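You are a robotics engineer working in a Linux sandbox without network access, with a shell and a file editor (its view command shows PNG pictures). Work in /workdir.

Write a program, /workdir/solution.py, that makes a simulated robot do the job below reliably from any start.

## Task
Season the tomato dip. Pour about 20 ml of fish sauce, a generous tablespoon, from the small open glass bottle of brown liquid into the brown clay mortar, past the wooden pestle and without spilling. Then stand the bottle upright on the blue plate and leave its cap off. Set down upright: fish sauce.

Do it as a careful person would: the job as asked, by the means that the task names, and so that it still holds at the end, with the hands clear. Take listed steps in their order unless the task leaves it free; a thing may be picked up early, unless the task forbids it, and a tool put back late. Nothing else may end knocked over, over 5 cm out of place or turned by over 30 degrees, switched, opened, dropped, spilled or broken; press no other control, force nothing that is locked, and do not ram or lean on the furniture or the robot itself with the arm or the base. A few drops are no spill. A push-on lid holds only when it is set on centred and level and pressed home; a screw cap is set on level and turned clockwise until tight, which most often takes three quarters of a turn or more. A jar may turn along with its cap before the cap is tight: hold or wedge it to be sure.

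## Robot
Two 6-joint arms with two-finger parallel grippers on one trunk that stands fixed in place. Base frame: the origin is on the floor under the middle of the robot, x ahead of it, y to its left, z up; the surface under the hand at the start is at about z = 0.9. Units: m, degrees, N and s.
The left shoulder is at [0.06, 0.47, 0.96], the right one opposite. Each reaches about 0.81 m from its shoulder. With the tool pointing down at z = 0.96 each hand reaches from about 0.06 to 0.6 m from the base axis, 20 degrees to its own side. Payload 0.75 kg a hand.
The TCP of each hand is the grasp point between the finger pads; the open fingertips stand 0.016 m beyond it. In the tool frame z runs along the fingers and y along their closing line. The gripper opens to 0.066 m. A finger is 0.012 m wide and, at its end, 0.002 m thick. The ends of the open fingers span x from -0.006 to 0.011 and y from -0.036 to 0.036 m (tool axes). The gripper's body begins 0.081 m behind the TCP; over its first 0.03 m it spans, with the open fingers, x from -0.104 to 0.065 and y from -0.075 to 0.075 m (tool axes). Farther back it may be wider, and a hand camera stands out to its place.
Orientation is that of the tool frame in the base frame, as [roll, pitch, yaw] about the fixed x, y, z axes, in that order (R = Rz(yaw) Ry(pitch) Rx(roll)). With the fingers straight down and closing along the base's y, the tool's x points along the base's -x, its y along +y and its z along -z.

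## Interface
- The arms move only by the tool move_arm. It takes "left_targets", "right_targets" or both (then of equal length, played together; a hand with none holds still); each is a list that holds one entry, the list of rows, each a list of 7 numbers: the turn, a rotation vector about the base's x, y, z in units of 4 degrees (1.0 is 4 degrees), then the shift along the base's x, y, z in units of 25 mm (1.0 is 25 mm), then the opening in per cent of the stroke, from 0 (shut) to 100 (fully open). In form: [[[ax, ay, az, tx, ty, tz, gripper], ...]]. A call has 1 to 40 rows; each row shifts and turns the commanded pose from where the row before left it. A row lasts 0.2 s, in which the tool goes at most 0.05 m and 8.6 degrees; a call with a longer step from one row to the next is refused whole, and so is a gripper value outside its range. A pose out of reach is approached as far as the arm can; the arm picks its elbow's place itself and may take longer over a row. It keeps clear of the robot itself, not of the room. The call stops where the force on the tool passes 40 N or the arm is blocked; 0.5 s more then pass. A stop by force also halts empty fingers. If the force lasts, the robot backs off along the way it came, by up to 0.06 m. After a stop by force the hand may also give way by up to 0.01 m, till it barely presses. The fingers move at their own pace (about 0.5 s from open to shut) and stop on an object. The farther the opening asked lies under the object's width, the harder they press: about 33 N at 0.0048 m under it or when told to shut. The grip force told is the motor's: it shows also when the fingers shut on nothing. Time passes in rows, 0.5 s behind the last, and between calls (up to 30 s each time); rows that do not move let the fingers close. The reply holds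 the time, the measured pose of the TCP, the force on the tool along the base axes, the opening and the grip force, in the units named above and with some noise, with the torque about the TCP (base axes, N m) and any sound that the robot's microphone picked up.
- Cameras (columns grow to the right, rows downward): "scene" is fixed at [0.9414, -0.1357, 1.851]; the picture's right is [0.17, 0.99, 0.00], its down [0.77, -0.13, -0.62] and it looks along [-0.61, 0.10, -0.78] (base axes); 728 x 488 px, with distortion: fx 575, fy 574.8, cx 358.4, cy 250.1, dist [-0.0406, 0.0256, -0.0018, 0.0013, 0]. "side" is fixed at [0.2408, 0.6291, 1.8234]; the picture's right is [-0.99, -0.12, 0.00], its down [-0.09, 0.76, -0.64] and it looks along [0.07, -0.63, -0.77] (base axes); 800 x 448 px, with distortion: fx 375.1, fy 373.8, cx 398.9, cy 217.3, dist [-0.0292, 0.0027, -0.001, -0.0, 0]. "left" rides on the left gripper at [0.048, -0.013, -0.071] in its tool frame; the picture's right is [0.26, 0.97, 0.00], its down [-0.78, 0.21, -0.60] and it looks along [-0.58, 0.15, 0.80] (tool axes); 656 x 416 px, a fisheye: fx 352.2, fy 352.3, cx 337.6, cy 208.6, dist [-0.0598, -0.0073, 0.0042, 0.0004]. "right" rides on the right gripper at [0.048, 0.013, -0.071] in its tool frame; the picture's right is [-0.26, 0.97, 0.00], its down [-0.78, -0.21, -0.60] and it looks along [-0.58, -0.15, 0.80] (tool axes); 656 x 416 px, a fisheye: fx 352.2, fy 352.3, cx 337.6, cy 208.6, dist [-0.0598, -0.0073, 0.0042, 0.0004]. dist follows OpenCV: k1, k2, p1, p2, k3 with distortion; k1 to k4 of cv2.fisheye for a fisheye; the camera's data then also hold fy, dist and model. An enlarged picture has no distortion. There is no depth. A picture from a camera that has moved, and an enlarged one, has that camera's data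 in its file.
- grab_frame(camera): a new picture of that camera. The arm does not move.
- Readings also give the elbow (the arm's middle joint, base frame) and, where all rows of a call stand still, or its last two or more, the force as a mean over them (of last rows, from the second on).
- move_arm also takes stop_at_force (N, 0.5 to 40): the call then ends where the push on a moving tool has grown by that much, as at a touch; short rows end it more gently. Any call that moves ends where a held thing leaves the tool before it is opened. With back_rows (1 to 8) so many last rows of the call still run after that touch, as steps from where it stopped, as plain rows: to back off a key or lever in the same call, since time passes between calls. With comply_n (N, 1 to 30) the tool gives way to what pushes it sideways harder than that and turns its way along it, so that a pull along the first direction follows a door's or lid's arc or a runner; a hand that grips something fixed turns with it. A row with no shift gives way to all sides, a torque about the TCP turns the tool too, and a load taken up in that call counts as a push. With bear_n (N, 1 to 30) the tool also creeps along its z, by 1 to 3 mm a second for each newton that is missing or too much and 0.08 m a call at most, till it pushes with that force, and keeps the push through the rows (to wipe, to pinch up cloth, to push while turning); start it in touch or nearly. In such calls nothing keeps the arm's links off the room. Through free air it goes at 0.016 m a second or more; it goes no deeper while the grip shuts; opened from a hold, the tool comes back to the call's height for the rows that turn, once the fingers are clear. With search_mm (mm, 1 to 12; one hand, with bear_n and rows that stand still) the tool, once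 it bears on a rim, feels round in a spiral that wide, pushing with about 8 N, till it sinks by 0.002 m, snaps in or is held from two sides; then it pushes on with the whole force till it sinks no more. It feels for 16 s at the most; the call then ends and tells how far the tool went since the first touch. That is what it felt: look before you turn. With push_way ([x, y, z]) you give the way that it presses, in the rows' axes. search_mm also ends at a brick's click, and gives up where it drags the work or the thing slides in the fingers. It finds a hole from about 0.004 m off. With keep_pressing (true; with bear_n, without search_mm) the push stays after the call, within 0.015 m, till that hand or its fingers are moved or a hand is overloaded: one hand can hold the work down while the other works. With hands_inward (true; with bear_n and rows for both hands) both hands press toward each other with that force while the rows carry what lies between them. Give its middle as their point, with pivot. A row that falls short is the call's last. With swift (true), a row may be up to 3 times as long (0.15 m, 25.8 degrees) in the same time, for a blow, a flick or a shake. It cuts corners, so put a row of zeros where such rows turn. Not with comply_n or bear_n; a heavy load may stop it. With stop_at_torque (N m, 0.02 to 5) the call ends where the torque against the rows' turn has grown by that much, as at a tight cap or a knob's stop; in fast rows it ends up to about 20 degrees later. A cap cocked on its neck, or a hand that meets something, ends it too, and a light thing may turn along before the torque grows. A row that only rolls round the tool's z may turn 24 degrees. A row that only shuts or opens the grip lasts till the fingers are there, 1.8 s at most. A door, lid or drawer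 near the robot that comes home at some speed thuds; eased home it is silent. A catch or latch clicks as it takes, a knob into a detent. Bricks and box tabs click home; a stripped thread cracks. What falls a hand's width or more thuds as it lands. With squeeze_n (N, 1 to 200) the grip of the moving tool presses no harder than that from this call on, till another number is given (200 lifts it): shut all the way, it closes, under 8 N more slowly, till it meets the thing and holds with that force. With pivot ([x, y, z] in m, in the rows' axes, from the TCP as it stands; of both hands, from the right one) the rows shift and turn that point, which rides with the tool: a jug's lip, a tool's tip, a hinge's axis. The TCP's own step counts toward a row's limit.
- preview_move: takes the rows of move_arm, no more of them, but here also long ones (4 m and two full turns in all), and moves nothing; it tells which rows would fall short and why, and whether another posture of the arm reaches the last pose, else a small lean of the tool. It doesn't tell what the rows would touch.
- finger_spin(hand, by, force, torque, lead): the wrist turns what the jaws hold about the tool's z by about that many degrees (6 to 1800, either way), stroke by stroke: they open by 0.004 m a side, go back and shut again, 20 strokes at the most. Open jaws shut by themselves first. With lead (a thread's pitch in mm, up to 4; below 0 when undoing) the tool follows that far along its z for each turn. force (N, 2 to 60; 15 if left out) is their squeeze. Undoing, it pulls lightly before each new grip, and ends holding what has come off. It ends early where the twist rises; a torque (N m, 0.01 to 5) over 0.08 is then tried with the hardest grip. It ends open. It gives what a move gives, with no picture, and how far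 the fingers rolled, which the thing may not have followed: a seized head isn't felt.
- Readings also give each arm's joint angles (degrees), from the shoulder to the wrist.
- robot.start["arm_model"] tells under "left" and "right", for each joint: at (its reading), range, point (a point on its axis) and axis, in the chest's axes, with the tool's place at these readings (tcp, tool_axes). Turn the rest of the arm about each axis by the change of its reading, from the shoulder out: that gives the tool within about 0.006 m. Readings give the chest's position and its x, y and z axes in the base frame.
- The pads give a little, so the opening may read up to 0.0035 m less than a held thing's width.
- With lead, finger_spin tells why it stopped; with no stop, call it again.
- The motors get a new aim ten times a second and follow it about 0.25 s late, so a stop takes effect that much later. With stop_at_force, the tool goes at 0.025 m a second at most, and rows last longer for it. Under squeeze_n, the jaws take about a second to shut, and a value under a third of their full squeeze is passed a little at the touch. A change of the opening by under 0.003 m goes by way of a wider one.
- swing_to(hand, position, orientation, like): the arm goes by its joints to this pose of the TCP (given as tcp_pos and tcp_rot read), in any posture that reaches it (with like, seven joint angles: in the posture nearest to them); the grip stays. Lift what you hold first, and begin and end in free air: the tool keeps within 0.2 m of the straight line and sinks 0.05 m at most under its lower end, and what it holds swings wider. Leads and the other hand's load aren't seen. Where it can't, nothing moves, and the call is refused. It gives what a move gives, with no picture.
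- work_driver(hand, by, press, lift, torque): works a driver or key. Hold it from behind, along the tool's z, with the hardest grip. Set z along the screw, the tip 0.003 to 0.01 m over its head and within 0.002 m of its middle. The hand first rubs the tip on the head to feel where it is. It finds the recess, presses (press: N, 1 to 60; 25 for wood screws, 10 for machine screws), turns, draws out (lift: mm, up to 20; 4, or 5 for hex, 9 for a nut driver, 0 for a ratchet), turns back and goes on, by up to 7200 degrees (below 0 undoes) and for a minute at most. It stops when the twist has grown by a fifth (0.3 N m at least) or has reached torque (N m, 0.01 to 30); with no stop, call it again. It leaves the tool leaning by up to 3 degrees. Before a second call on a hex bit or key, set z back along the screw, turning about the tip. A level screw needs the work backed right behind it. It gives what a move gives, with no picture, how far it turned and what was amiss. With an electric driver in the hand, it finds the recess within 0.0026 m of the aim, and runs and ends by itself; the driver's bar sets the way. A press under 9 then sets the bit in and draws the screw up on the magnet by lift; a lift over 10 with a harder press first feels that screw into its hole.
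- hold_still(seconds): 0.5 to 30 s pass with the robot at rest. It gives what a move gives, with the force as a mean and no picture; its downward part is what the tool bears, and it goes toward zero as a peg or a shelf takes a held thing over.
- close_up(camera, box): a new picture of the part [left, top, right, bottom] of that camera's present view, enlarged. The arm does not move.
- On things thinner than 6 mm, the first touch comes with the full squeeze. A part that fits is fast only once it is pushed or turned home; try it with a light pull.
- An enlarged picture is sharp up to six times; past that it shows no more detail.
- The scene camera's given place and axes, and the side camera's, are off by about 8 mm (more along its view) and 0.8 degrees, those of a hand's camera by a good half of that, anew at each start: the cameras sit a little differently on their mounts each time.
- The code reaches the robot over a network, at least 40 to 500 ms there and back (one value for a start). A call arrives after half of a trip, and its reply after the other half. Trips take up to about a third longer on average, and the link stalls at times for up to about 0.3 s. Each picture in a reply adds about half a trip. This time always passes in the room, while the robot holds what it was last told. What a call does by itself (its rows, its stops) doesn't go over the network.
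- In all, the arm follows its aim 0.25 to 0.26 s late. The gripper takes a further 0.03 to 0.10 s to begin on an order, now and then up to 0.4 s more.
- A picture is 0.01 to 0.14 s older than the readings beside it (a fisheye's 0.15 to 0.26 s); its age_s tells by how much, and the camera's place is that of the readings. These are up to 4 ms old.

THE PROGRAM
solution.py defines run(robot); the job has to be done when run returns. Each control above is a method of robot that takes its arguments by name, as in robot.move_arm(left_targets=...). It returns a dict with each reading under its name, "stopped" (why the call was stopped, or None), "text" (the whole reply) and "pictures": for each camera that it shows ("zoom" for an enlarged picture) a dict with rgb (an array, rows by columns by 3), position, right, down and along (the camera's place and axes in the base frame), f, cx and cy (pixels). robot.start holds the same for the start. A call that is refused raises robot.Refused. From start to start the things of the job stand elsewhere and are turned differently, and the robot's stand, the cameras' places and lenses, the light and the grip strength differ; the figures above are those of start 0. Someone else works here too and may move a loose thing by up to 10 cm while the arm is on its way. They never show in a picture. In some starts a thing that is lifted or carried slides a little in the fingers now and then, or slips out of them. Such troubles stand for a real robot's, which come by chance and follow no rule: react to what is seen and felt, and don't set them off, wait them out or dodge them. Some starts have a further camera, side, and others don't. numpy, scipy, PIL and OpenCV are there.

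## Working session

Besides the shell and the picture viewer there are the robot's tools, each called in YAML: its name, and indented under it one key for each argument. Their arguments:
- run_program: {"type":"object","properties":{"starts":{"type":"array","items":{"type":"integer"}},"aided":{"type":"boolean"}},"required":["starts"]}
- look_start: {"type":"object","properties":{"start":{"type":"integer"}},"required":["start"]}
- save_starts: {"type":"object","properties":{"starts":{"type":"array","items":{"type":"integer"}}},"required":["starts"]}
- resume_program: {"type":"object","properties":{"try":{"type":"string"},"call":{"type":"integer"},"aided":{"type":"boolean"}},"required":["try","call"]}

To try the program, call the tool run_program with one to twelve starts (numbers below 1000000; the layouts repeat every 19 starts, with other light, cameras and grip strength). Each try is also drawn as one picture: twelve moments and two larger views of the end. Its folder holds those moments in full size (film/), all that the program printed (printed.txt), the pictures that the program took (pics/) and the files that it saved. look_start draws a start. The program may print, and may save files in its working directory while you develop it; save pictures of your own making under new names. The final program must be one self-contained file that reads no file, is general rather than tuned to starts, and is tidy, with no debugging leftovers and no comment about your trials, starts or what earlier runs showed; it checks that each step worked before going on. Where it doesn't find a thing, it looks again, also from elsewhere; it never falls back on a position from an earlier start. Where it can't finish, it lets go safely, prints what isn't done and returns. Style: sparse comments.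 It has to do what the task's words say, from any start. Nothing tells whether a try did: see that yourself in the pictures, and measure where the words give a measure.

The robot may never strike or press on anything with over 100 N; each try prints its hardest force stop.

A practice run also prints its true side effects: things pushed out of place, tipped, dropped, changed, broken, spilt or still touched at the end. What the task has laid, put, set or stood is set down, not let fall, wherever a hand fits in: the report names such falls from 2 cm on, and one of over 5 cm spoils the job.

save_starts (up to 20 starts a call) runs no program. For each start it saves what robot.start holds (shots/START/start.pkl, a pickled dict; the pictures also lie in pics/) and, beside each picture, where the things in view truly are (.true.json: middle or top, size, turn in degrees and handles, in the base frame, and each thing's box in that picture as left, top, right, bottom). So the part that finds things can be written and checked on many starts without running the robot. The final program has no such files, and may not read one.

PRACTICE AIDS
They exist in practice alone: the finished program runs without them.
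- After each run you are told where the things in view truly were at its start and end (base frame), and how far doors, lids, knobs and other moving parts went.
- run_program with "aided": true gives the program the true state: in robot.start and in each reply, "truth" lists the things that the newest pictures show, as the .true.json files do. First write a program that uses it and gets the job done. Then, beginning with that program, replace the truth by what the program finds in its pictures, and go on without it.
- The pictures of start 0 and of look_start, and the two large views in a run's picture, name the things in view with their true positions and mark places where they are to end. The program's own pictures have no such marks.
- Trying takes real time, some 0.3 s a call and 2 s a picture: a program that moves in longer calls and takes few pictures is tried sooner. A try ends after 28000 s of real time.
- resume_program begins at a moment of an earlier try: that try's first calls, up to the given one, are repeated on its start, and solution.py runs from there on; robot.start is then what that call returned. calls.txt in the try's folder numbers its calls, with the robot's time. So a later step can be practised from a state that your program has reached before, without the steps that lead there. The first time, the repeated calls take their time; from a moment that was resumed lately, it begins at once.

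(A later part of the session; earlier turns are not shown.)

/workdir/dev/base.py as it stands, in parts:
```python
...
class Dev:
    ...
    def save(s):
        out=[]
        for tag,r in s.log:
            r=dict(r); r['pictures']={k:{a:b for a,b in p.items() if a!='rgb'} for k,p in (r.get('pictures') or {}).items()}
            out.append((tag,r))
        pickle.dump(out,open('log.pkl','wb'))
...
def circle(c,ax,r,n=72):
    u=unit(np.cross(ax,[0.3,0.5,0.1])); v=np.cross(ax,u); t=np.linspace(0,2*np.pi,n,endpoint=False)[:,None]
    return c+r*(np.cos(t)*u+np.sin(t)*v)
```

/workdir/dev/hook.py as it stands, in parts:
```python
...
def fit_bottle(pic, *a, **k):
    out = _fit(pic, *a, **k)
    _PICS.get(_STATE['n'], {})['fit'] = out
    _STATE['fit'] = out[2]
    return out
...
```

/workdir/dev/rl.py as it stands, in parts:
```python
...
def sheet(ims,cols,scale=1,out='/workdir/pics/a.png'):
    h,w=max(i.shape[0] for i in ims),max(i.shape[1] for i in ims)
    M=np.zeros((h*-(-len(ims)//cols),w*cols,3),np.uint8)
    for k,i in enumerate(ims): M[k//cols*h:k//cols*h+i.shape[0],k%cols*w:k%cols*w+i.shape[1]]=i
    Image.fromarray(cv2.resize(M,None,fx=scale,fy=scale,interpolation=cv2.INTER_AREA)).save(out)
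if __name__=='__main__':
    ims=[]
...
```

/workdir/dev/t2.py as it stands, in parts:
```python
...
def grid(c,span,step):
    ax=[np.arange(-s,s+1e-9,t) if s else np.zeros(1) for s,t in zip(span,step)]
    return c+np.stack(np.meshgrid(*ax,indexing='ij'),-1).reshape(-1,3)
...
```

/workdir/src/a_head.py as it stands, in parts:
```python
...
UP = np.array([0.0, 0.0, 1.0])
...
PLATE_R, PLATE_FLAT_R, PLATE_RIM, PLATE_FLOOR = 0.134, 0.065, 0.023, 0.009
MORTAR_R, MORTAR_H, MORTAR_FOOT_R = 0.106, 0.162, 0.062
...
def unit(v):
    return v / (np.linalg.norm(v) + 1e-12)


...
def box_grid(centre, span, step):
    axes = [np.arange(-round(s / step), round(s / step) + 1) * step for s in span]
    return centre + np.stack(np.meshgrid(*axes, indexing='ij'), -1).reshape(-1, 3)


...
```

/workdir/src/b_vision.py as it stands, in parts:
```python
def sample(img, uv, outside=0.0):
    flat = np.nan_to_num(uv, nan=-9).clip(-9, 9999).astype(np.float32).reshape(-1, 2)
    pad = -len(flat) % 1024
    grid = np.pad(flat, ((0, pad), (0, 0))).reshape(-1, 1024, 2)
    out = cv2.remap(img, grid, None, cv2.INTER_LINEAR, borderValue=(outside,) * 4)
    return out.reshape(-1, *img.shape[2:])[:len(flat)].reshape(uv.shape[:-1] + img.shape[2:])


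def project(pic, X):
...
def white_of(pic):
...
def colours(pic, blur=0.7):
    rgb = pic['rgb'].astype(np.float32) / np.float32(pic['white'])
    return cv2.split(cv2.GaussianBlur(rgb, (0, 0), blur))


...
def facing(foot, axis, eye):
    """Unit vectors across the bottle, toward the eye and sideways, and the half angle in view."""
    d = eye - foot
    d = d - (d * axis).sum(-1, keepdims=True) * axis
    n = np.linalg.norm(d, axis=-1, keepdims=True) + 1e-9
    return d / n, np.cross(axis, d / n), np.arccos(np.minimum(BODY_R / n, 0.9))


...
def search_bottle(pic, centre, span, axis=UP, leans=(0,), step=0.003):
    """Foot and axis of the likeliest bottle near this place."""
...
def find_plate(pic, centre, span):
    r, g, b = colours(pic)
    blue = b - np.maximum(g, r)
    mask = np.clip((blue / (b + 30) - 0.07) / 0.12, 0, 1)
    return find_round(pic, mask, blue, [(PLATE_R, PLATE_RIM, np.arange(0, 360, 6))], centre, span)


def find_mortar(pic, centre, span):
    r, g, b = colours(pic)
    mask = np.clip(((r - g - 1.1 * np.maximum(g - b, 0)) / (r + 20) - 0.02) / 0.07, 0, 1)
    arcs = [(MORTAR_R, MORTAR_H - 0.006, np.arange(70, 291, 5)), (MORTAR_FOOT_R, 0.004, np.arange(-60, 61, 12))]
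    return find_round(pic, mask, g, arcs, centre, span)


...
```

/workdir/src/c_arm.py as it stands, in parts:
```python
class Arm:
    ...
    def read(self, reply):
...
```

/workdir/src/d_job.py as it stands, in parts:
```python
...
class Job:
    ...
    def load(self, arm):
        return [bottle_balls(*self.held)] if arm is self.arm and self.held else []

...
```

View /workdir/pics/a.png

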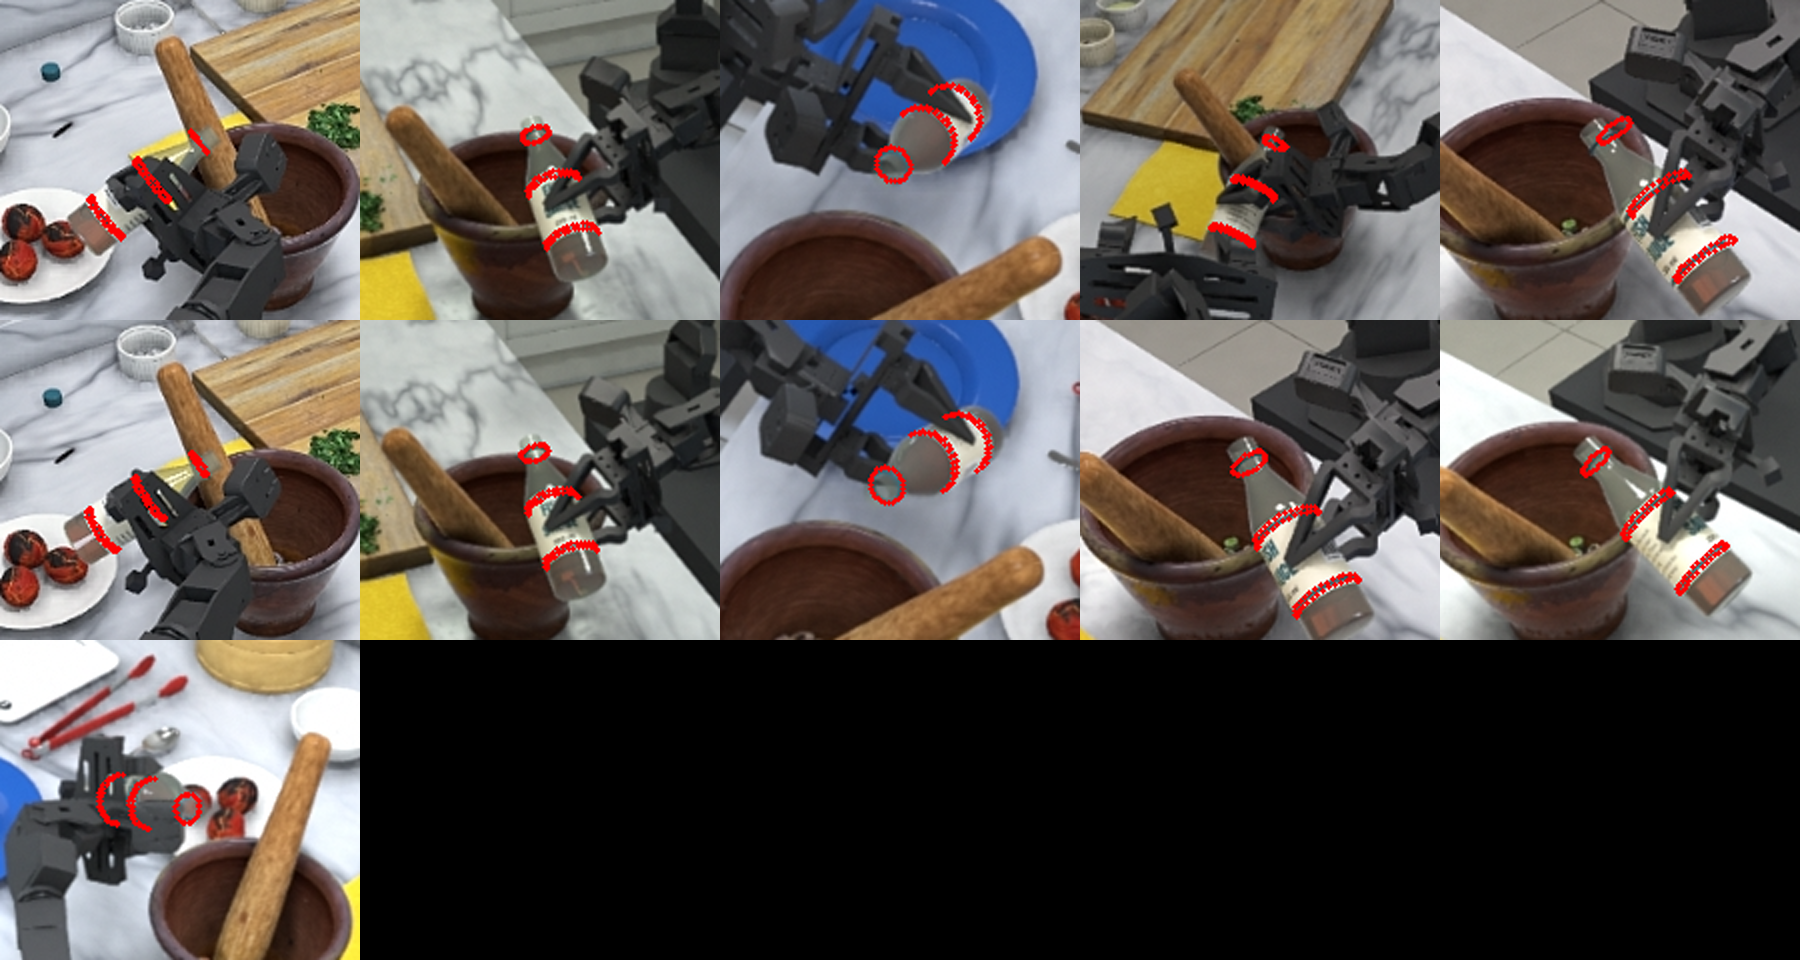

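```bash
cd /workdir && ls shots | tr '\n' ' '; ls shots/5 shots/5/pics; cat > dev/mb.py <<'E'
exec(open('/workdir/dev/rl.py').read().split("if __name__")[0])
from multiprocessing import Pool
def one(s):
    S=pickle.load(open(f'/workdir/shots/{s}/start.pkl','rb')); out=[]
    for cam in ('scene','side'):
        if cam not in S['pictures']: continue
        pic=dict(S['pictures'][cam]); 
        for k in ('position','right','down','along'): pic[k]=np.array(pic[k])
        pic['white']=white_of(pic)
        T=json.load(open(glob.glob(f'/workdir/shots/{s}/pics/*{cam}.true.json')[0])); T=T if isinstance(T,list) else T['things']
        T={t['name']:t for t in T}
        if not all(k in T for k in ('clay mortar','fish sauce bottle','dinner plate')): continue
        M,B,Pl=[np.r_[T[k]['centre'][:2],0.9] for k in ('clay mortar','fish sauce bottle','dinner plate')]
        b,_,fits=fit_bottle(pic,*search_bottle(pic,B,(0.05,0.05,0),step=0.002),1.0,(0.01,0.01,0.0003))
        pic['position']=pic['position']+B-b
        m,seen=find_mortar(pic,M,(0.06,0.06,0)); p,ps=find_plate(pic,Pl,(0.06,0.06,0))
        u=unit((pic['position']-M)*[1,1,0]); v=np.cross(UP,u)
        el=np.degrees(np.arcsin(unit(pic['position']-M)[2]))
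        out.append((s%19,s,cam,round(el),np.round((m-M)@np.c_[u,v]*1e3),np.round((p-Pl)@np.c_[u,v]*1e3),fits.round(1),round(float(seen),2)))
    return out
ss=sorted(int(x) for x in os.listdir('/workdir/shots'))
with Pool(4) as p: r=sorted(sum(p.map(one,ss),[]),key=lambda r:r[:3])
for x in r: print(*x)
pickle.dump(r,open('/tmp/mb.pkl','wb'))
E
nproc; python3 dev/mb.py
```

```text
0 1 10 11 12 13 14 15 16 17 18 19 2 20 21 22 23 24 25 26 27 28 29 3 30 31 32 33 34 35 36 37 38 4 5 6 7 8 9 shots/5:
pics
start.pkl

shots/5/pics:
000_left.json
000_left.png
000_left.true.json
000_right.json
000_right.png
000_right.true.json
000_scene.json
000_scene.png
000_scene.true.json
000_side.json
000_side.png
000_side.true.json
2
0 0 scene 63 [9. 1.] [-1.  4.] [0.  0.  0.6] 0.97
0 0 side 45 [-2. -3.] [1. 2.] [0.  0.  0.8] 0.86
0 19 scene 37 [ 3. -1.] [-1.  1.] [0.4 0.6 0.7] 0.85
0 19 side 60 [4. 1.] [-2.  2.] [0.  0.  0.6] 0.86
0 38 scene 50 [-9.  5.] [-17. -13.] [0.  0.4 0.7] 0.46
0 38 side 41 [-0. -4.] [1. 6.] [0.  0.  0.6] 0.82
1 1 scene 66 [ 4. -1.] [1. 1.] [0. 0. 1.] 0.89
1 1 side 40 [ 4. -2.] [0. 0.] [0.3 0.4 0.7] 0.75
1 20 scene 43 [-2.  2.] [2. 1.] [0.  0.2 0.7] 0.87
1 20 side 65 [3. 1.] [ 2. -1.] [0.  0.  0.8] 0.88
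2 2 scene 36 [ 2. -2.] [1. 1.] [0.  0.2 0.8] 0.86
2 2 side 42 [ 2. -0.] [-2.  2.] [0.  0.2 0.5] 0.85
2 21 scene 38 [12. -6.] [-6.  3.] [0.1 0.3 0.4] 0.8
2 21 side 38 [8. 1.] [-2.  0.] [0.3 0.3 0.8] 0.85
3 3 scene 42 [10. -2.] [-5.  2.] [0.1 0.3 0.7] 0.85
3 3 side 62 [2. 2.] [-1.  0.] [0. 0. 1.] 0.87
3 22 scene 55 [ 4. -1.] [-10.   1.] [0.  0.3 1. ] 0.87
3 22 side 37 [ 2. -3.] [-1.  2.] [0.4 0.4 0.8] 0.83
4 4 scene 59 [2. 1.] [2. 2.] [0.  0.2 0.7] 0.91
4 4 side 49 [ 3. -1.] [-1.  0.] [0.  0.1 0.6] 0.86
4 23 scene 44 [ 2. -3.] [-2.  3.] [0.  0.3 0.7] 0.87
4 23 side 64 [ 4. -2.] [ 1. -4.] [0.1 0.  0.8] 0.87
5 5 scene 54 [ 7. -1.] [-13.   0.] [0.  0.  0.8] 0.85
5 5 side 40 [3. 0.] [-2. -1.] [0.  0.2 0.8] 0.85
5 24 scene 52 [1. 3.] [ 1. -4.] [0.  0.  0.7] 0.81
5 24 side 45 [ 1. -3.] [2. 2.] [0.  0.  0.6] 0.82
6 6 scene 55 [2. 6.] [ 7. -2.] [0.  0.  0.7] 0.82
6 6 side 35 [2. 2.] [1. 1.] [0.2 0.4 0.7] 0.85
6 25 scene 55 [ 4. -1.] [-6. -1.] [0.  0.1 1. ] 0.89
6 25 side 55 [2. 1.] [-0. -4.] [0.  0.  0.5] 0.85
7 7 scene 58 [ 2. -3.] [-14.   4.] [0.  0.  0.7] 0.84
7 7 side 42 [7. 1.] [-0. -1.] [0.1 0.1 0.8] 0.88
7 26 scene 56 [ 1. -2.] [1. 4.] [0.  0.  0.7] 0.89
7 26 side 60 [4. 0.] [-1.  2.] [0.  0.  0.8] 0.87
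8 8 scene 65 [5. 2.] [-3.  3.] [0.  0.  0.9] 0.86
8 8 side 45 [ 2. -2.] [-2. -3.] [0.1 0.3 0.7] 0.88
8 27 scene 55 [ 2. -2.] [0. 0.] [0.  0.3 1. ] 0.9
8 27 side 45 [ 1. -0.] [-2.  3.] [0.2 0.3 1. ] 0.88
9 9 scene 54 [ 1. -1.] [0. 0.] [0.  0.  0.9] 1.0
9 9 side 49 [2. 2.] [-1. -2.] [0.  0.1 0.7] 0.83
9 28 scene 51 [4. 2.] [-2. -3.] [0.1 0.1 0.7] 0.57
9 28 side 44 [-5. -2.] [-2.  7.] [0.1 0.2 0.8] 0.87
10 10 scene 39 [5. 2.] [-1.  1.] [0.4 0.6 0.6] 0.88
10 10 side 41 [-1. -2.] [-2.  1.] [0.  0.5 0.8] 0.74
10 29 scene 63 [2. 1.] [5. 1.] [0. 0. 1.] 0.83
10 29 side 41 [ 1. -1.] [-1.  2.] [0.2 0.3 0.8] 0.86
11 11 scene 49 [ 6. -3.] [-3.  1.] [0.  0.  0.8] 0.86
11 11 side 45 [1. 3.] [-3. -3.] [0.5 0.6 0.7] 0.53
11 30 scene 45 [ 6. -1.] [-4. -2.] [0.2 0.3 0.9] 0.76
11 30 side 54 [3. 1.] [ 0. -1.] [0.  0.1 1. ] 1.0
12 12 scene 57 [3. 1.] [ 0. -0.] [0. 0. 1.] 0.87
12 12 side 39 [5. 1.] [0. 0.] [0.1 0.2 0.7] 0.86
12 31 scene 35 [-16.  -5.] [-2.  7.] [0.4 0.6 0.7] 0.74
12 31 side 50 [-2. -1.] [-2.  1.] [0.  0.2 0.9] 0.8
13 13 scene 49 [ 4. -2.] [-0. -1.] [0.2 0.2 0.7] 0.86
13 13 side 53 [5. 1.] [1. 2.] [0.  0.  0.8] 0.91
13 32 scene 60 [6. 1.] [-4.  1.] [0.  0.  0.8] 0.59
13 32 side 47 [ 2. -2.] [-2.  1.] [0.1 0.2 0.6] 0.85
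14 14 scene 41 [ 2. -4.] [-3.  0.] [0.  0.  0.7] 0.86
14 14 side 62 [ 4. -0.] [2. 2.] [0.  0.2 1. ] 0.6
14 33 scene 51 [ 1. -2.] [ 0. -2.] [0.1 0.1 1. ] 0.88
14 33 side 56 [4. 2.] [-7.  1.] [0.  0.  0.8] 0.85
15 15 scene 58 [5. 0.] [-2.  0.] [0.  0.  0.8] 0.82
15 15 side 49 [ 4. -4.] [-1. -0.] [0.  0.3 0.9] 0.77
15 34 scene 52 [ 1. -3.] [-1.  2.] [0.  0.  0.8] 0.86
15 34 side 48 [-2. -1.] [ 0. -2.] [0.  0.  0.7] 0.87
16 16 scene 44 [ 2. -1.] [0. 0.] [0.1 0.1 0.8] 0.83
16 16 side 60 [5. 3.] [-3.  3.] [0. 0. 1.] 0.89
16 35 scene 43 [ 8. -2.] [-4.  1.] [0.  0.2 0.8] 0.84
16 35 side 57 [6. 2.] [-9.  0.] [0. 0. 1.] 0.84
17 17 scene 38 [22. -2.] [-1.  1.] [0.5 0.7 0.7] 0.86
17 17 side 52 [2. 2.] [-7. -4.] [0.  0.1 1. ] 0.79
17 36 scene 57 [2. 6.] [ 7. -8.] [0.  0.3 0.9] 0.87
17 36 side 40 [ 1. -0.] [-0.  1.] [0.5 0.6 0.6] 0.86
18 18 scene 67 [3. 0.] [2. 2.] [0.  0.  0.8] 0.87
18 18 side 34 [-2. -2.] [-1.  3.] [0.4 0.6 0.8] 0.85
18 37 scene 36 [14. -5.] [-4.  4.] [0.5 0.5 0.8] 0.85
18 37 side 33 [1. 0.] [0. 0.] [0.6 0.7 0.8] 0.77
```

```bash
cd /workdir && cat > dev/mb2.py <<'E'
exec(open('/workdir/dev/rl.py').read().split("if __name__")[0])
def load(s,cam):
    f=f'/tmp/mb_{s}_{cam}.pkl'
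    if os.path.exists(f): return pickle.load(open(f,'rb'))
    S=pickle.load(open(f'/workdir/shots/{s}/start.pkl','rb'))
    pic=dict(S['pictures'][cam]); 
    for k in ('position','right','down','along'): pic[k]=np.array(pic[k])
    pic['white']=white_of(pic)
    T=json.load(open(glob.glob(f'/workdir/shots/{s}/pics/*{cam}.true.json')[0])); T=T if isinstance(T,list) else T['things']
    T={t['name']:t for t in T}
    M,B,Pl=[np.r_[T[k]['centre'][:2],0.9] for k in ('clay mortar','fish sauce bottle','dinner plate')]
    b,_,fits=fit_bottle(pic,*search_bottle(pic,B,(0.05,0.05,0),step=0.002),1.0,(0.01,0.01,0.0003))
    pic['position']=pic['position']+B-b; pic.pop('teal',None)
    pickle.dump((pic,M,B,Pl),open(f,'wb')); return pic,M,B,Pl
def show(pic,M,m,label,k=3):
    c=project(pic,M+0.1*UP).astype(int); h=80
    im=cv2.resize(np.pad(pic['rgb'],((h,h),(h,h),(0,0)))[c[1]:c[1]+2*h,c[0]:c[0]+2*h],None,fx=k,fy=k,interpolation=cv2.INTER_CUBIC)
    a=np.radians(np.arange(0,360,6))
    for F,col in ((M,(0,255,0)),(m,(0,255,255))):
        for r,z in ((MORTAR_R,MORTAR_H-.006),(MORTAR_FOOT_R,.004)):
            for u in project(pic,F+z*UP+r*np.c_[np.cos(a),np.sin(a),0*a]): cv2.circle(im,tuple(np.round((u-c+h+.5)*k-.5).astype(int).tolist()),1,col,-1)
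    cv2.putText(im,label,(4,16),0,.55,(255,0,255),2); return im
if __name__=='__main__':
    ims=[]
    for a in sys.argv[1:]:
        s,cam=a.split(':'); pic,M,B,Pl=load(s,cam); m,_=find_mortar(pic,M,(.06,.06,0)); ims.append(show(pic,M,m,a))
    sheet(ims,4)
E
python3 dev/mb2.py 17:scene 37:scene 21:scene 31:scene 38:scene 3:scene 0:scene 35:scene
```

```text
(no output)
```

View /workdir/pics/a.png

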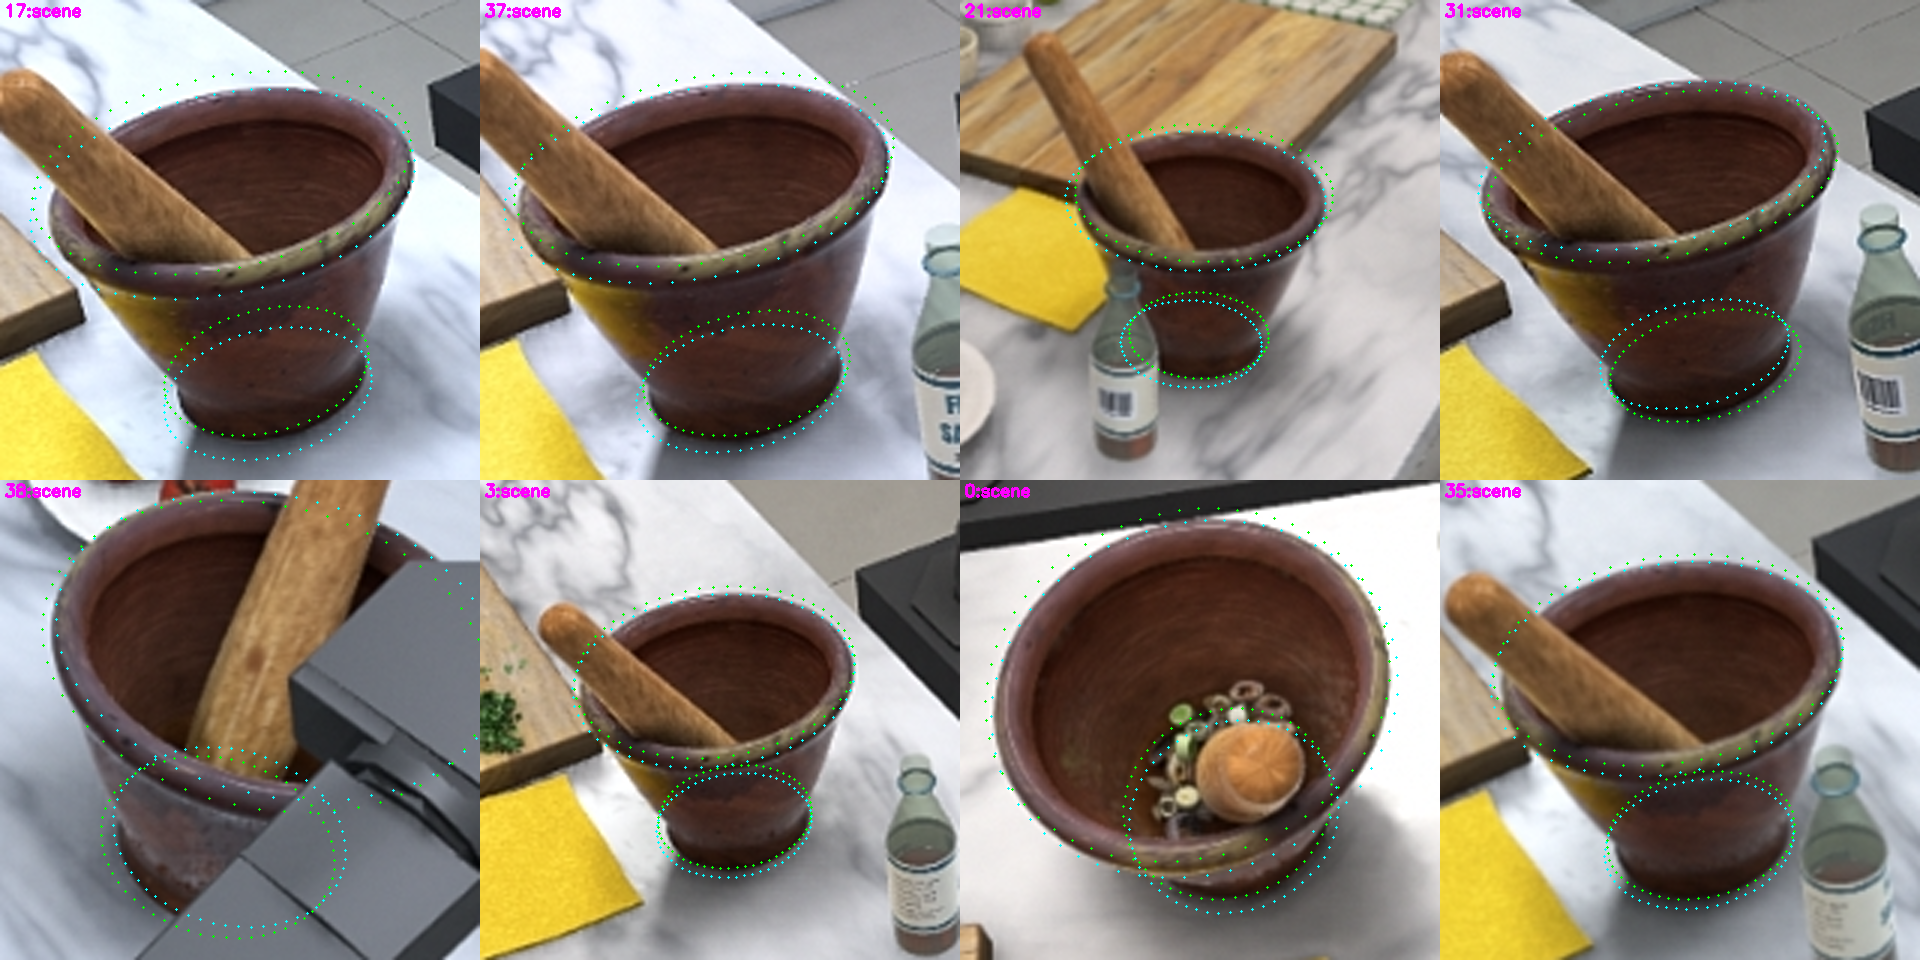

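```bash
cd /workdir && python3 - <<'E'
import json,glob
for s in range(39):
    T=json.load(open(glob.glob(f'/workdir/shots/{s}/pics/*scene.true.json')[0])); T=T if isinstance(T,list) else T['things']
    T={t['name']:t for t in T}
    print(s,[(T[k]['size'],T[k]['foot_top_z'],T[k]['yaw']) for k in ('clay mortar','dinner plate') if k in T], T['fish sauce bottle']['size'])
E
```

```text
0 [([0.212, 0.212, 0.162], [0.9, 1.062], -90.0), ([0.27, 0.266, 0.025], [0.9, 0.925], -174.0)] [0.052, 0.052, 0.173]
1 [([0.212, 0.212, 0.162], [0.9, 1.062], -90.0), ([0.27, 0.266, 0.025], [0.9, 0.925], -3.0)] [0.052, 0.052, 0.173]
2 [([0.212, 0.212, 0.162], [0.9, 1.062], -90.0), ([0.27, 0.266, 0.025], [0.9, 0.925], 88.0)] [0.052, 0.052, 0.173]
3 [([0.212, 0.212, 0.162], [0.9, 1.062], -90.0), ([0.27, 0.266, 0.025], [0.9, 0.925], -98.0)] [0.052, 0.052, 0.173]
4 [([0.212, 0.212, 0.162], [0.9, 1.062], -90.0), ([0.27, 0.266, 0.025], [0.9, 0.925], -172.0)] [0.052, 0.052, 0.173]
5 [([0.212, 0.212, 0.162], [0.9, 1.062], -90.0), ([0.27, 0.266, 0.025], [0.9, 0.925], -174.0)] [0.052, 0.052, 0.173]
6 [([0.212, 0.212, 0.162], [0.9, 1.062], -90.0), ([0.27, 0.266, 0.025], [0.9, 0.925], -90.0)] [0.052, 0.052, 0.173]
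7 [([0.212, 0.212, 0.162], [0.9, 1.062], -90.0), ([0.27, 0.266, 0.025], [0.9, 0.925], -90.0)] [0.052, 0.052, 0.173]
8 [([0.212, 0.212, 0.162], [0.9, 1.062], -90.0), ([0.27, 0.266, 0.025], [0.9, 0.925], -90.0)] [0.052, 0.052, 0.173]
9 [([0.212, 0.212, 0.162], [0.9, 1.062], -90.0), ([0.27, 0.266, 0.025], [0.9, 0.925], 7.0)] [0.052, 0.052, 0.173]
10 [([0.212, 0.212, 0.162], [0.9, 1.062], -90.0), ([0.27, 0.266, 0.025], [0.9, 0.925], -9.0)] [0.052, 0.052, 0.173]
11 [([0.212, 0.212, 0.162], [0.9, 1.062], -90.0), ([0.27, 0.266, 0.025], [0.9, 0.925], 8.0)] [0.052, 0.052, 0.173]
12 [([0.212, 0.212, 0.162], [0.9, 1.062], -90.0), ([0.27, 0.266, 0.025], [0.9, 0.925], -3.0)] [0.052, 0.052, 0.173]
13 [([0.212, 0.212, 0.162], [0.9, 1.062], -90.0), ([0.27, 0.266, 0.025], [0.9, 0.925], 177.0)] [0.052, 0.052, 0.173]
14 [([0.212, 0.212, 0.162], [0.9, 1.062], -90.0), ([0.27, 0.266, 0.025], [0.9, 0.925], -90.0)] [0.052, 0.052, 0.173]
15 [([0.212, 0.212, 0.162], [0.9, 1.062], -90.0), ([0.27, 0.266, 0.025], [0.9, 0.925], -90.0)] [0.052, 0.052, 0.173]
16 [([0.212, 0.212, 0.162], [0.9, 1.062], -90.0), ([0.27, 0.266, 0.025], [0.9, 0.925], -172.0)] [0.052, 0.052, 0.173]
17 [([0.212, 0.212, 0.162], [0.9, 1.062], -90.0), ([0.27, 0.266, 0.025], [0.9, 0.925], -90.0)] [0.052, 0.052, 0.173]
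18 [([0.212, 0.212, 0.162], [0.9, 1.062], -90.0), ([0.27, 0.266, 0.025], [0.9, 0.925], -91.0)] [0.052, 0.052, 0.173]
19 [([0.212, 0.212, 0.162], [0.9, 1.062], -90.0), ([0.27, 0.266, 0.025], [0.9, 0.925], -174.0)] [0.052, 0.052, 0.173]
20 [([0.212, 0.212, 0.162], [0.9, 1.062], -90.0), ([0.27, 0.266, 0.025], [0.9, 0.925], -3.0)] [0.052, 0.052, 0.173]
21 [([0.212, 0.212, 0.162], [0.9, 1.062], -90.0), ([0.27, 0.266, 0.025], [0.9, 0.925], 88.0)] [0.052, 0.052, 0.173]
22 [([0.212, 0.212, 0.162], [0.9, 1.062], -90.0), ([0.27, 0.266, 0.025], [0.9, 0.925], -98.0)] [0.052, 0.052, 0.173]
23 [([0.212, 0.212, 0.162], [0.9, 1.062], -90.0), ([0.27, 0.266, 0.025], [0.9, 0.925], -172.0)] [0.052, 0.052, 0.173]
24 [([0.212, 0.212, 0.162], [0.9, 1.062], -90.0), ([0.27, 0.266, 0.025], [0.9, 0.925], -174.0)] [0.052, 0.052, 0.173]
25 [([0.212, 0.212, 0.162], [0.9, 1.062], -90.0), ([0.27, 0.266, 0.025], [0.9, 0.925], -90.0)] [0.052, 0.052, 0.173]
26 [([0.212, 0.212, 0.162], [0.9, 1.062], -90.0), ([0.27, 0.266, 0.025], [0.9, 0.925], -90.0)] [0.052, 0.052, 0.173]
27 [([0.212, 0.212, 0.162], [0.9, 1.062], -90.0), ([0.27, 0.266, 0.025], [0.9, 0.925], -90.0)] [0.052, 0.052, 0.173]
28 [([0.212, 0.212, 0.162], [0.9, 1.062], -90.0), ([0.27, 0.266, 0.025], [0.9, 0.925], 7.0)] [0.052, 0.052, 0.173]
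29 [([0.212, 0.212, 0.162], [0.9, 1.062], -90.0), ([0.27, 0.266, 0.025], [0.9, 0.925], -9.0)] [0.052, 0.052, 0.173]
30 [([0.212, 0.212, 0.162], [0.9, 1.062], -90.0), ([0.27, 0.266, 0.025], [0.9, 0.925], 8.0)] [0.052, 0.052, 0.173]
31 [([0.212, 0.212, 0.162], [0.9, 1.062], -90.0), ([0.27, 0.266, 0.025], [0.9, 0.925], -3.0)] [0.052, 0.052, 0.173]
32 [([0.212, 0.212, 0.162], [0.9, 1.062], -90.0), ([0.27, 0.266, 0.025], [0.9, 0.925], 177.0)] [0.052, 0.052, 0.173]
33 [([0.212, 0.212, 0.162], [0.9, 1.062], -90.0), ([0.27, 0.266, 0.025], [0.9, 0.925], -90.0)] [0.052, 0.052, 0.173]
34 [([0.212, 0.212, 0.162], [0.9, 1.062], -90.0), ([0.27, 0.266, 0.025], [0.9, 0.925], -90.0)] [0.052, 0.052, 0.173]
35 [([0.212, 0.212, 0.162], [0.9, 1.062], -90.0), ([0.27, 0.266, 0.025], [0.9, 0.925], -172.0)] [0.052, 0.052, 0.173]
36 [([0.212, 0.212, 0.162], [0.9, 1.062], -90.0), ([0.27, 0.266, 0.025], [0.9, 0.925], -90.0)] [0.052, 0.052, 0.173]
37 [([0.212, 0.212, 0.162], [0.9, 1.062], -90.0), ([0.27, 0.266, 0.025], [0.9, 0.925], -91.0)] [0.052, 0.052, 0.173]
38 [([0.212, 0.212, 0.162], [0.9, 1.062], -90.0), ([0.27, 0.266, 0.025], [0.9, 0.925], -174.0)] [0.052, 0.052, 0.173]
```

```bash
cd /workdir && cat > dev/mb3.py <<'E'
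exec(open('/workdir/dev/mb2.py').read().split("if __name__=='__main__':\n    ims")[0])
import matplotlib; matplotlib.use('Agg'); import matplotlib.pyplot as plt
rows=[]
for s in range(39):
  for cam in ('scene','side'):
    pic,M,B,Pl=load(s,cam)
    r,g,b=colours(pic); mask=np.clip(((r-g-1.1*np.maximum(g-b,0))/(r+20)-0.02)/0.07,0,1)
    u,v,_=facing(M,UP,pic['position']); el=np.degrees(np.arcsin(unit(pic['position']-M-.15*UP)[2]))
    for k,(R,z,angs) in enumerate([(MORTAR_R,MORTAR_H-.006,np.arange(70,291,5)),(MORTAR_FOOT_R,.004,np.arange(-60,61,12))]):
        for a in angs:
            out=np.cos(np.radians(a))*u+np.sin(np.radians(a))*v; t=np.arange(-.03,.03,.0005)
            uv=project(pic,M+z*UP+(R+t)[:,None]*out); G=sample(g,uv,np.nan); Mk=sample(mask,uv,np.nan)
            rise=G[6:]-G[:-6]
            if not np.isfinite(rise).all(): continue
            i=rise.argmax()
            if rise[i]>40 and Mk[max(0,i-12):i+1].max()>.5 and G[i]<130: rows.append((s,k,a,np.degrees(np.arctan2(out[1],out[0])),el,t[i+3]))
rows=np.array(rows); np.save('/tmp/rows.npy',rows)
f,ax=plt.subplots(2,2,figsize=(15,9))
for k in (0,1):
    r=rows[rows[:,1]==k]
    ax[k,0].scatter(r[:,2],r[:,5]*1e3,c=r[:,4],s=6,cmap='jet'); c=ax[k,1].scatter(r[:,3],r[:,5]*1e3,c=r[:,4],s=6,cmap='jet'); plt.colorbar(c)
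    for a in ax[k]: a.grid()
plt.savefig('pics/a.png')
E
python3 dev/mb3.py
```

```text
Traceback (most recent call last):
  File "/workdir/dev/mb3.py", line 2, in <module>
    import matplotlib; matplotlib.use('Agg'); import matplotlib.pyplot as plt
    ^^^^^^^^^^^^^^^^^
ModuleNotFoundError: No module named 'matplotlib'
```

View /workdir/pics/a.png

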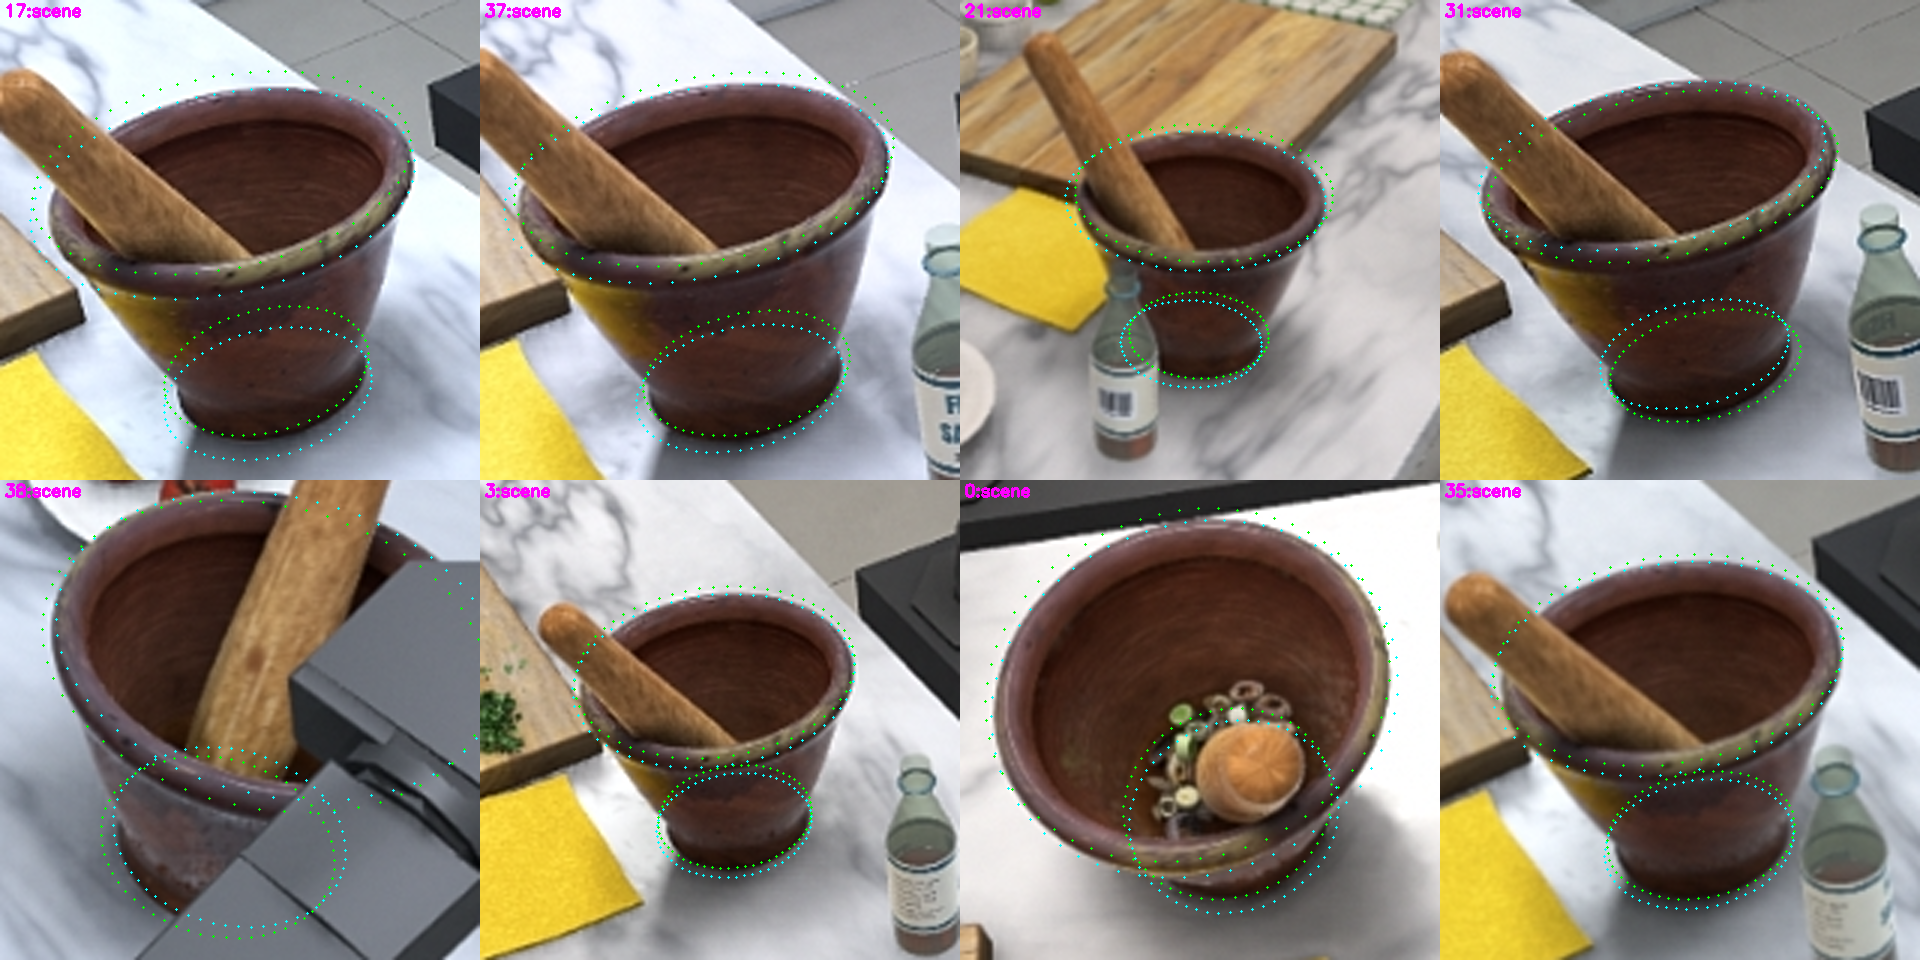

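```bash
cd /workdir && cat > dev/mb4.py <<'E'
exec(open('/workdir/dev/mb2.py').read().split("if __name__=='__main__':\n    ims")[0])
def fr(pic, mask, shade, arcs, centre, span, depth=0.04, mid=None, gap2=0.003, sq=False):
    def steps(img, feet, gap):
        u, v, _ = (a[:, None] for a in facing(feet, UP, pic['position']))
        edges = []
        for r, z, angles in arcs:
            a = np.radians(angles)[:, None]
            out, mid = np.cos(a) * u + np.sin(a) * v, feet[:, None] + z * UP
            edges.append(sample(img, project(pic, mid + (r - gap) * out), np.nan)
                         - sample(img, project(pic, mid + (r + gap) * out), np.nan))
        return np.nan_to_num(np.hstack(edges))
    for gap, step in ((0.014, 0.008), (0.008, 0.003)):
        feet = box_grid(centre, span, step)
        centre, span = feet[np.maximum(steps(mask, feet, gap), 0).mean(1).argmax()], (0.015, 0.015, 0)
    seen = steps(mask, centre[None], 0.012)[0].clip(0, 1)
    feet = box_grid(centre, (0.018, 0.018, 0), 0.0015)
    ray = unit(centre + mid * UP - pic['position']); ds=np.arange(-depth, depth+1e-6, 0.01)
    f=(lambda x: np.sqrt(np.abs(x))) if sq else np.abs
    sc = np.array([f(steps(shade, feet + d * ray, gap2)) @ seen for d in ds])
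    return feet[sc.max(0).argmax()], ds[sc.max(1).argmax()]
def fm(pic, centre, R=MORTAR_R, Z=MORTAR_H-.006, FR=MORTAR_FOOT_R, fs=12, **k):
    r, g, b = colours(pic)
    mask = np.clip(((r - g - 1.1 * np.maximum(g - b, 0)) / (r + 20) - 0.02) / 0.07, 0, 1)
    arcs = [(R, Z, np.arange(70, 291, 5)), (FR, 0.004, np.arange(-60, 61, fs))]
    return fr(pic, mask, g, arcs, centre, (.06,.06,0), **k)
D=[(s,cam,*load(s,cam)) for s in range(39) for cam in ('scene','side')]
def ev(**k):
    E=[];ds=[]
    for s,cam,pic,M,B,Pl in D:
        m,d=fm(pic,M,**k); u=unit((pic['position']-M)*[1,1,0]); E.append((m-M)@np.c_[u,np.cross(UP,u)]*1e3); ds.append(d)
    E=np.array(E); o=np.argsort(-np.hypot(*E.T))[:5]
    print(k,'mean',E.mean(0).round(1),'sd',E.std(0).round(1),'d',np.round([np.mean(ds),np.std(ds)],3),[(D[i][0],D[i][1],*E[i].round().astype(int).tolist(),round(float(ds[i]),2)) for i in o],flush=True)
if __name__=='__main__':
    ev(depth=0,mid=.1); ev(mid=.1); ev(mid=.1,fs=6); ev(mid=.1,fs=6,R=.104); ev(mid=.1,fs=6,R=.104,Z=.154,FR=.06); ev(mid=.1,fs=6,R=.104,depth=.06,sq=True); ev(mid=.13,fs=6,R=.104,depth=.06)
E
time python3 dev/mb4.py
```

```text
{'depth': 0, 'mid': 0.1} mean [ 3.1 -0.4] sd [4.7 2.4] d [0. 0.] [(17, 'scene', 23, -2, 0.0), (31, 'scene', -16, -6, 0.0), (37, 'scene', 15, -5, 0.0), (21, 'scene', 13, -6, 0.0), (3, 'scene', 10, -1, 0.0)]
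{'mid': 0.1} mean [ 1.  -0.3] sd [3.4 1.8] d [0.016 0.013] [(17, 'scene', 15, 3, 0.04), (31, 'scene', -11, -4, -0.03), (38, 'scene', -8, 5, -0.01), (37, 'scene', 9, -2, 0.03), (21, 'scene', 8, -2, 0.04)]
{'mid': 0.1, 'fs': 6} mean [ 0.9 -0.2] sd [3.4 1.8] d [0.016 0.013] [(17, 'scene', 15, 3, 0.04), (31, 'scene', -10, -3, -0.03), (38, 'scene', -8, 5, -0.01), (37, 'scene', 9, -2, 0.03), (21, 'scene', 8, -2, 0.04)]
{'mid': 0.1, 'fs': 6, 'R': 0.104} mean [ 0.4 -0.3] sd [3.4 1.8] d [0.003 0.013] [(17, 'scene', 13, 2, 0.04), (31, 'scene', -11, -4, -0.04), (37, 'scene', 9, -2, 0.02), (38, 'scene', -8, 5, -0.02), (21, 'scene', 7, -3, 0.02)]
{'mid': 0.1, 'fs': 6, 'R': 0.104, 'Z': 0.154, 'FR': 0.06} mean [ 0.1 -0.3] sd [3.6 1.8] d [-0.008  0.011] [(31, 'scene', -16, -4, -0.04), (17, 'scene', 13, 2, 0.02), (38, 'scene', -8, 5, -0.03), (37, 'scene', 9, -3, 0.0), (5, 'scene', 7, 0, -0.02)]
{'mid': 0.1, 'fs': 6, 'R': 0.104, 'depth': 0.06, 'sq': True} mean [ 0.2 -0.4] sd [3.5 1.8] d [0.005 0.013] [(17, 'scene', 13, 2, 0.04), (31, 'scene', -11, -4, -0.04), (37, 'scene', 9, -2, 0.02), (38, 'scene', -8, 5, -0.02), (21, 'scene', 8, -2, 0.03)]
{'mid': 0.13, 'fs': 6, 'R': 0.104, 'depth': 0.06} mean [ 0.5 -0.3] sd [3.6 1.8] d [0.004 0.013] [(17, 'scene', 15, 3, 0.04), (31, 'scene', -12, -4, -0.04), (38, 'scene', -9, 5, -0.02), (37, 'scene', 9, -2, 0.02), (21, 'scene', 8, -2, 0.03)]
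real	0m28.067s
user	0m26.401s
sys	0m1.808s
```

```bash
cd /workdir && sed -i "s/ray = unit(centre + mid \* UP - pic\['position'\])/ray = unit(pic['B'] + mid * UP - pic['position'])/; s/m,d=fm(pic,M,\*\*k)/pic['B']=B; m,d=fm(pic,M,**k)/" dev/mb4.py && sed -i '$d' dev/mb4.py && cat >> dev/mb4.py <<'E'
    ev(mid=.1,R=.104); ev(mid=.1,R=.1035,depth=.05); ev(mid=.12,R=.104,depth=.05); ev(mid=.1,R=.104,Z=.158,depth=.05); ev(mid=.1,R=.104,depth=.05,FR=.06)
E
python3 dev/mb4.py
```

```text
{'mid': 0.1, 'R': 0.104} mean [ 1.2 -0.1] sd [2.8 1.5] d [0.    0.012] [(17, 'scene', 10, -2, 0.03), (37, 'scene', 10, -4, 0.01), (38, 'scene', -8, 1, -0.02), (31, 'scene', -8, 0, -0.03), (21, 'scene', 7, -1, 0.02)]
{'mid': 0.1, 'R': 0.1035, 'depth': 0.05} mean [ 1.3 -0.1] sd [2.7 1.6] d [-0.004  0.013] [(17, 'scene', 10, -1, 0.03), (38, 'scene', -9, 0, -0.02), (33, 'side', 3, 9, -0.04), (21, 'scene', 8, -2, 0.01), (37, 'scene', 8, -3, 0.01)]
{'mid': 0.12, 'R': 0.104, 'depth': 0.05} mean [ 1.1 -0.1] sd [2.9 1.7] d [0.    0.012] [(17, 'scene', 12, -2, 0.03), (37, 'scene', 10, -4, 0.01), (31, 'scene', -9, -1, -0.03), (38, 'scene', -8, 1, -0.02), (33, 'side', 2, 7, -0.03)]
{'mid': 0.1, 'R': 0.104, 'Z': 0.158, 'depth': 0.05} mean [ 2.9 -0.3] sd [3.1 1.8] d [0.004 0.013] [(37, 'side', 12, -1, -0.02), (17, 'scene', 11, -4, 0.04), (37, 'scene', 10, -4, 0.02), (21, 'scene', 8, -2, 0.02), (21, 'side', 7, -1, 0.01)]
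{'mid': 0.1, 'R': 0.104, 'depth': 0.05, 'FR': 0.06} mean [2. 0.] sd [2.6 1.5] d [-0.003  0.012] [(17, 'scene', 12, -2, 0.03), (37, 'scene', 10, -4, 0.01), (0, 'scene', 7, 0, 0.0), (21, 'scene', 7, -1, 0.02), (37, 'side', 7, -1, -0.02)]
```

```bash
cd /workdir && sed -i '$d' dev/mb4.py && cat >> dev/mb4.py <<'E'
    def fm(pic, M, R=PLATE_R, Z=PLATE_RIM, **k):
        r, g, b = colours(pic)
        blue = b - np.maximum(g, r)
        mask = np.clip((blue / (b + 30) - 0.07) / 0.12, 0, 1)
        return fr(pic, mask, blue, [(R, Z, np.arange(0, 360, 6))], M, (.06,.06,0), **k)
    D=[(s,cam,pic,Pl,B,Pl) for s,cam,pic,M,B,Pl in D]
    ev(mid=.1,depth=0); ev(mid=.1); ev(mid=.1,R=.133); ev(mid=.1,R=.132); ev(mid=.1,R=.133,Z=.021); ev(mid=.1,R=.133,Z=.02,depth=0)
E
python3 dev/mb4.py
```

```text
{'mid': 0.1, 'depth': 0} mean [-1.8  0.3] sd [4.3 2.1] d [0. 0.] [(38, 'scene', -21, -4, 0.0), (7, 'scene', -14, 1, 0.0), (5, 'scene', -13, -3, 0.0), (22, 'scene', -10, 2, 0.0), (36, 'scene', 9, -5, 0.0)]
{'mid': 0.1} mean [-1.6 -0.1] sd [2.6 2. ] d [-0.009  0.014] [(38, 'side', -6, 0, -0.03), (38, 'scene', -6, 0, -0.04), (0, 'side', -3, 5, -0.02), (18, 'side', -6, -1, -0.03), (31, 'side', -6, -1, -0.03)]
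{'mid': 0.1, 'R': 0.133} mean [-2.3 -0.5] sd [3.7 2.8] d [-0.017  0.013] [(38, 'side', -10, -3, -0.04), (19, 'scene', -9, -3, -0.02), (0, 'side', -6, 6, -0.03), (31, 'scene', -8, -1, -0.04), (10, 'side', -8, 1, -0.02)]
{'mid': 0.1, 'R': 0.132} mean [-2.8 -0.9] sd [4.7 3.7] d [-0.025  0.012] [(19, 'scene', -11, -5, -0.03), (0, 'side', -9, 7, -0.04), (38, 'side', -10, -3, -0.04), (10, 'side', -10, 0, -0.03), (30, 'scene', -10, -2, -0.02)]
{'mid': 0.1, 'R': 0.133, 'Z': 0.021} mean [-4.1 -0.6] sd [4. 3.] d [-0.02   0.013] [(31, 'scene', -11, -2, -0.04), (38, 'side', -11, -2, -0.04), (38, 'scene', -11, -1, -0.04), (3, 'scene', -10, -2, -0.02), (37, 'side', -10, 1, -0.04)]
{'mid': 0.1, 'R': 0.133, 'Z': 0.02, 'depth': 0} mean [-5.4  0.4] sd [5.2 2.4] d [0. 0.] [(38, 'scene', -26, -2, 0.0), (5, 'scene', -20, -3, 0.0), (7, 'scene', -19, 1, 0.0), (22, 'scene', -17, 1, 0.0), (35, 'side', -14, -8, 0.0)]
```

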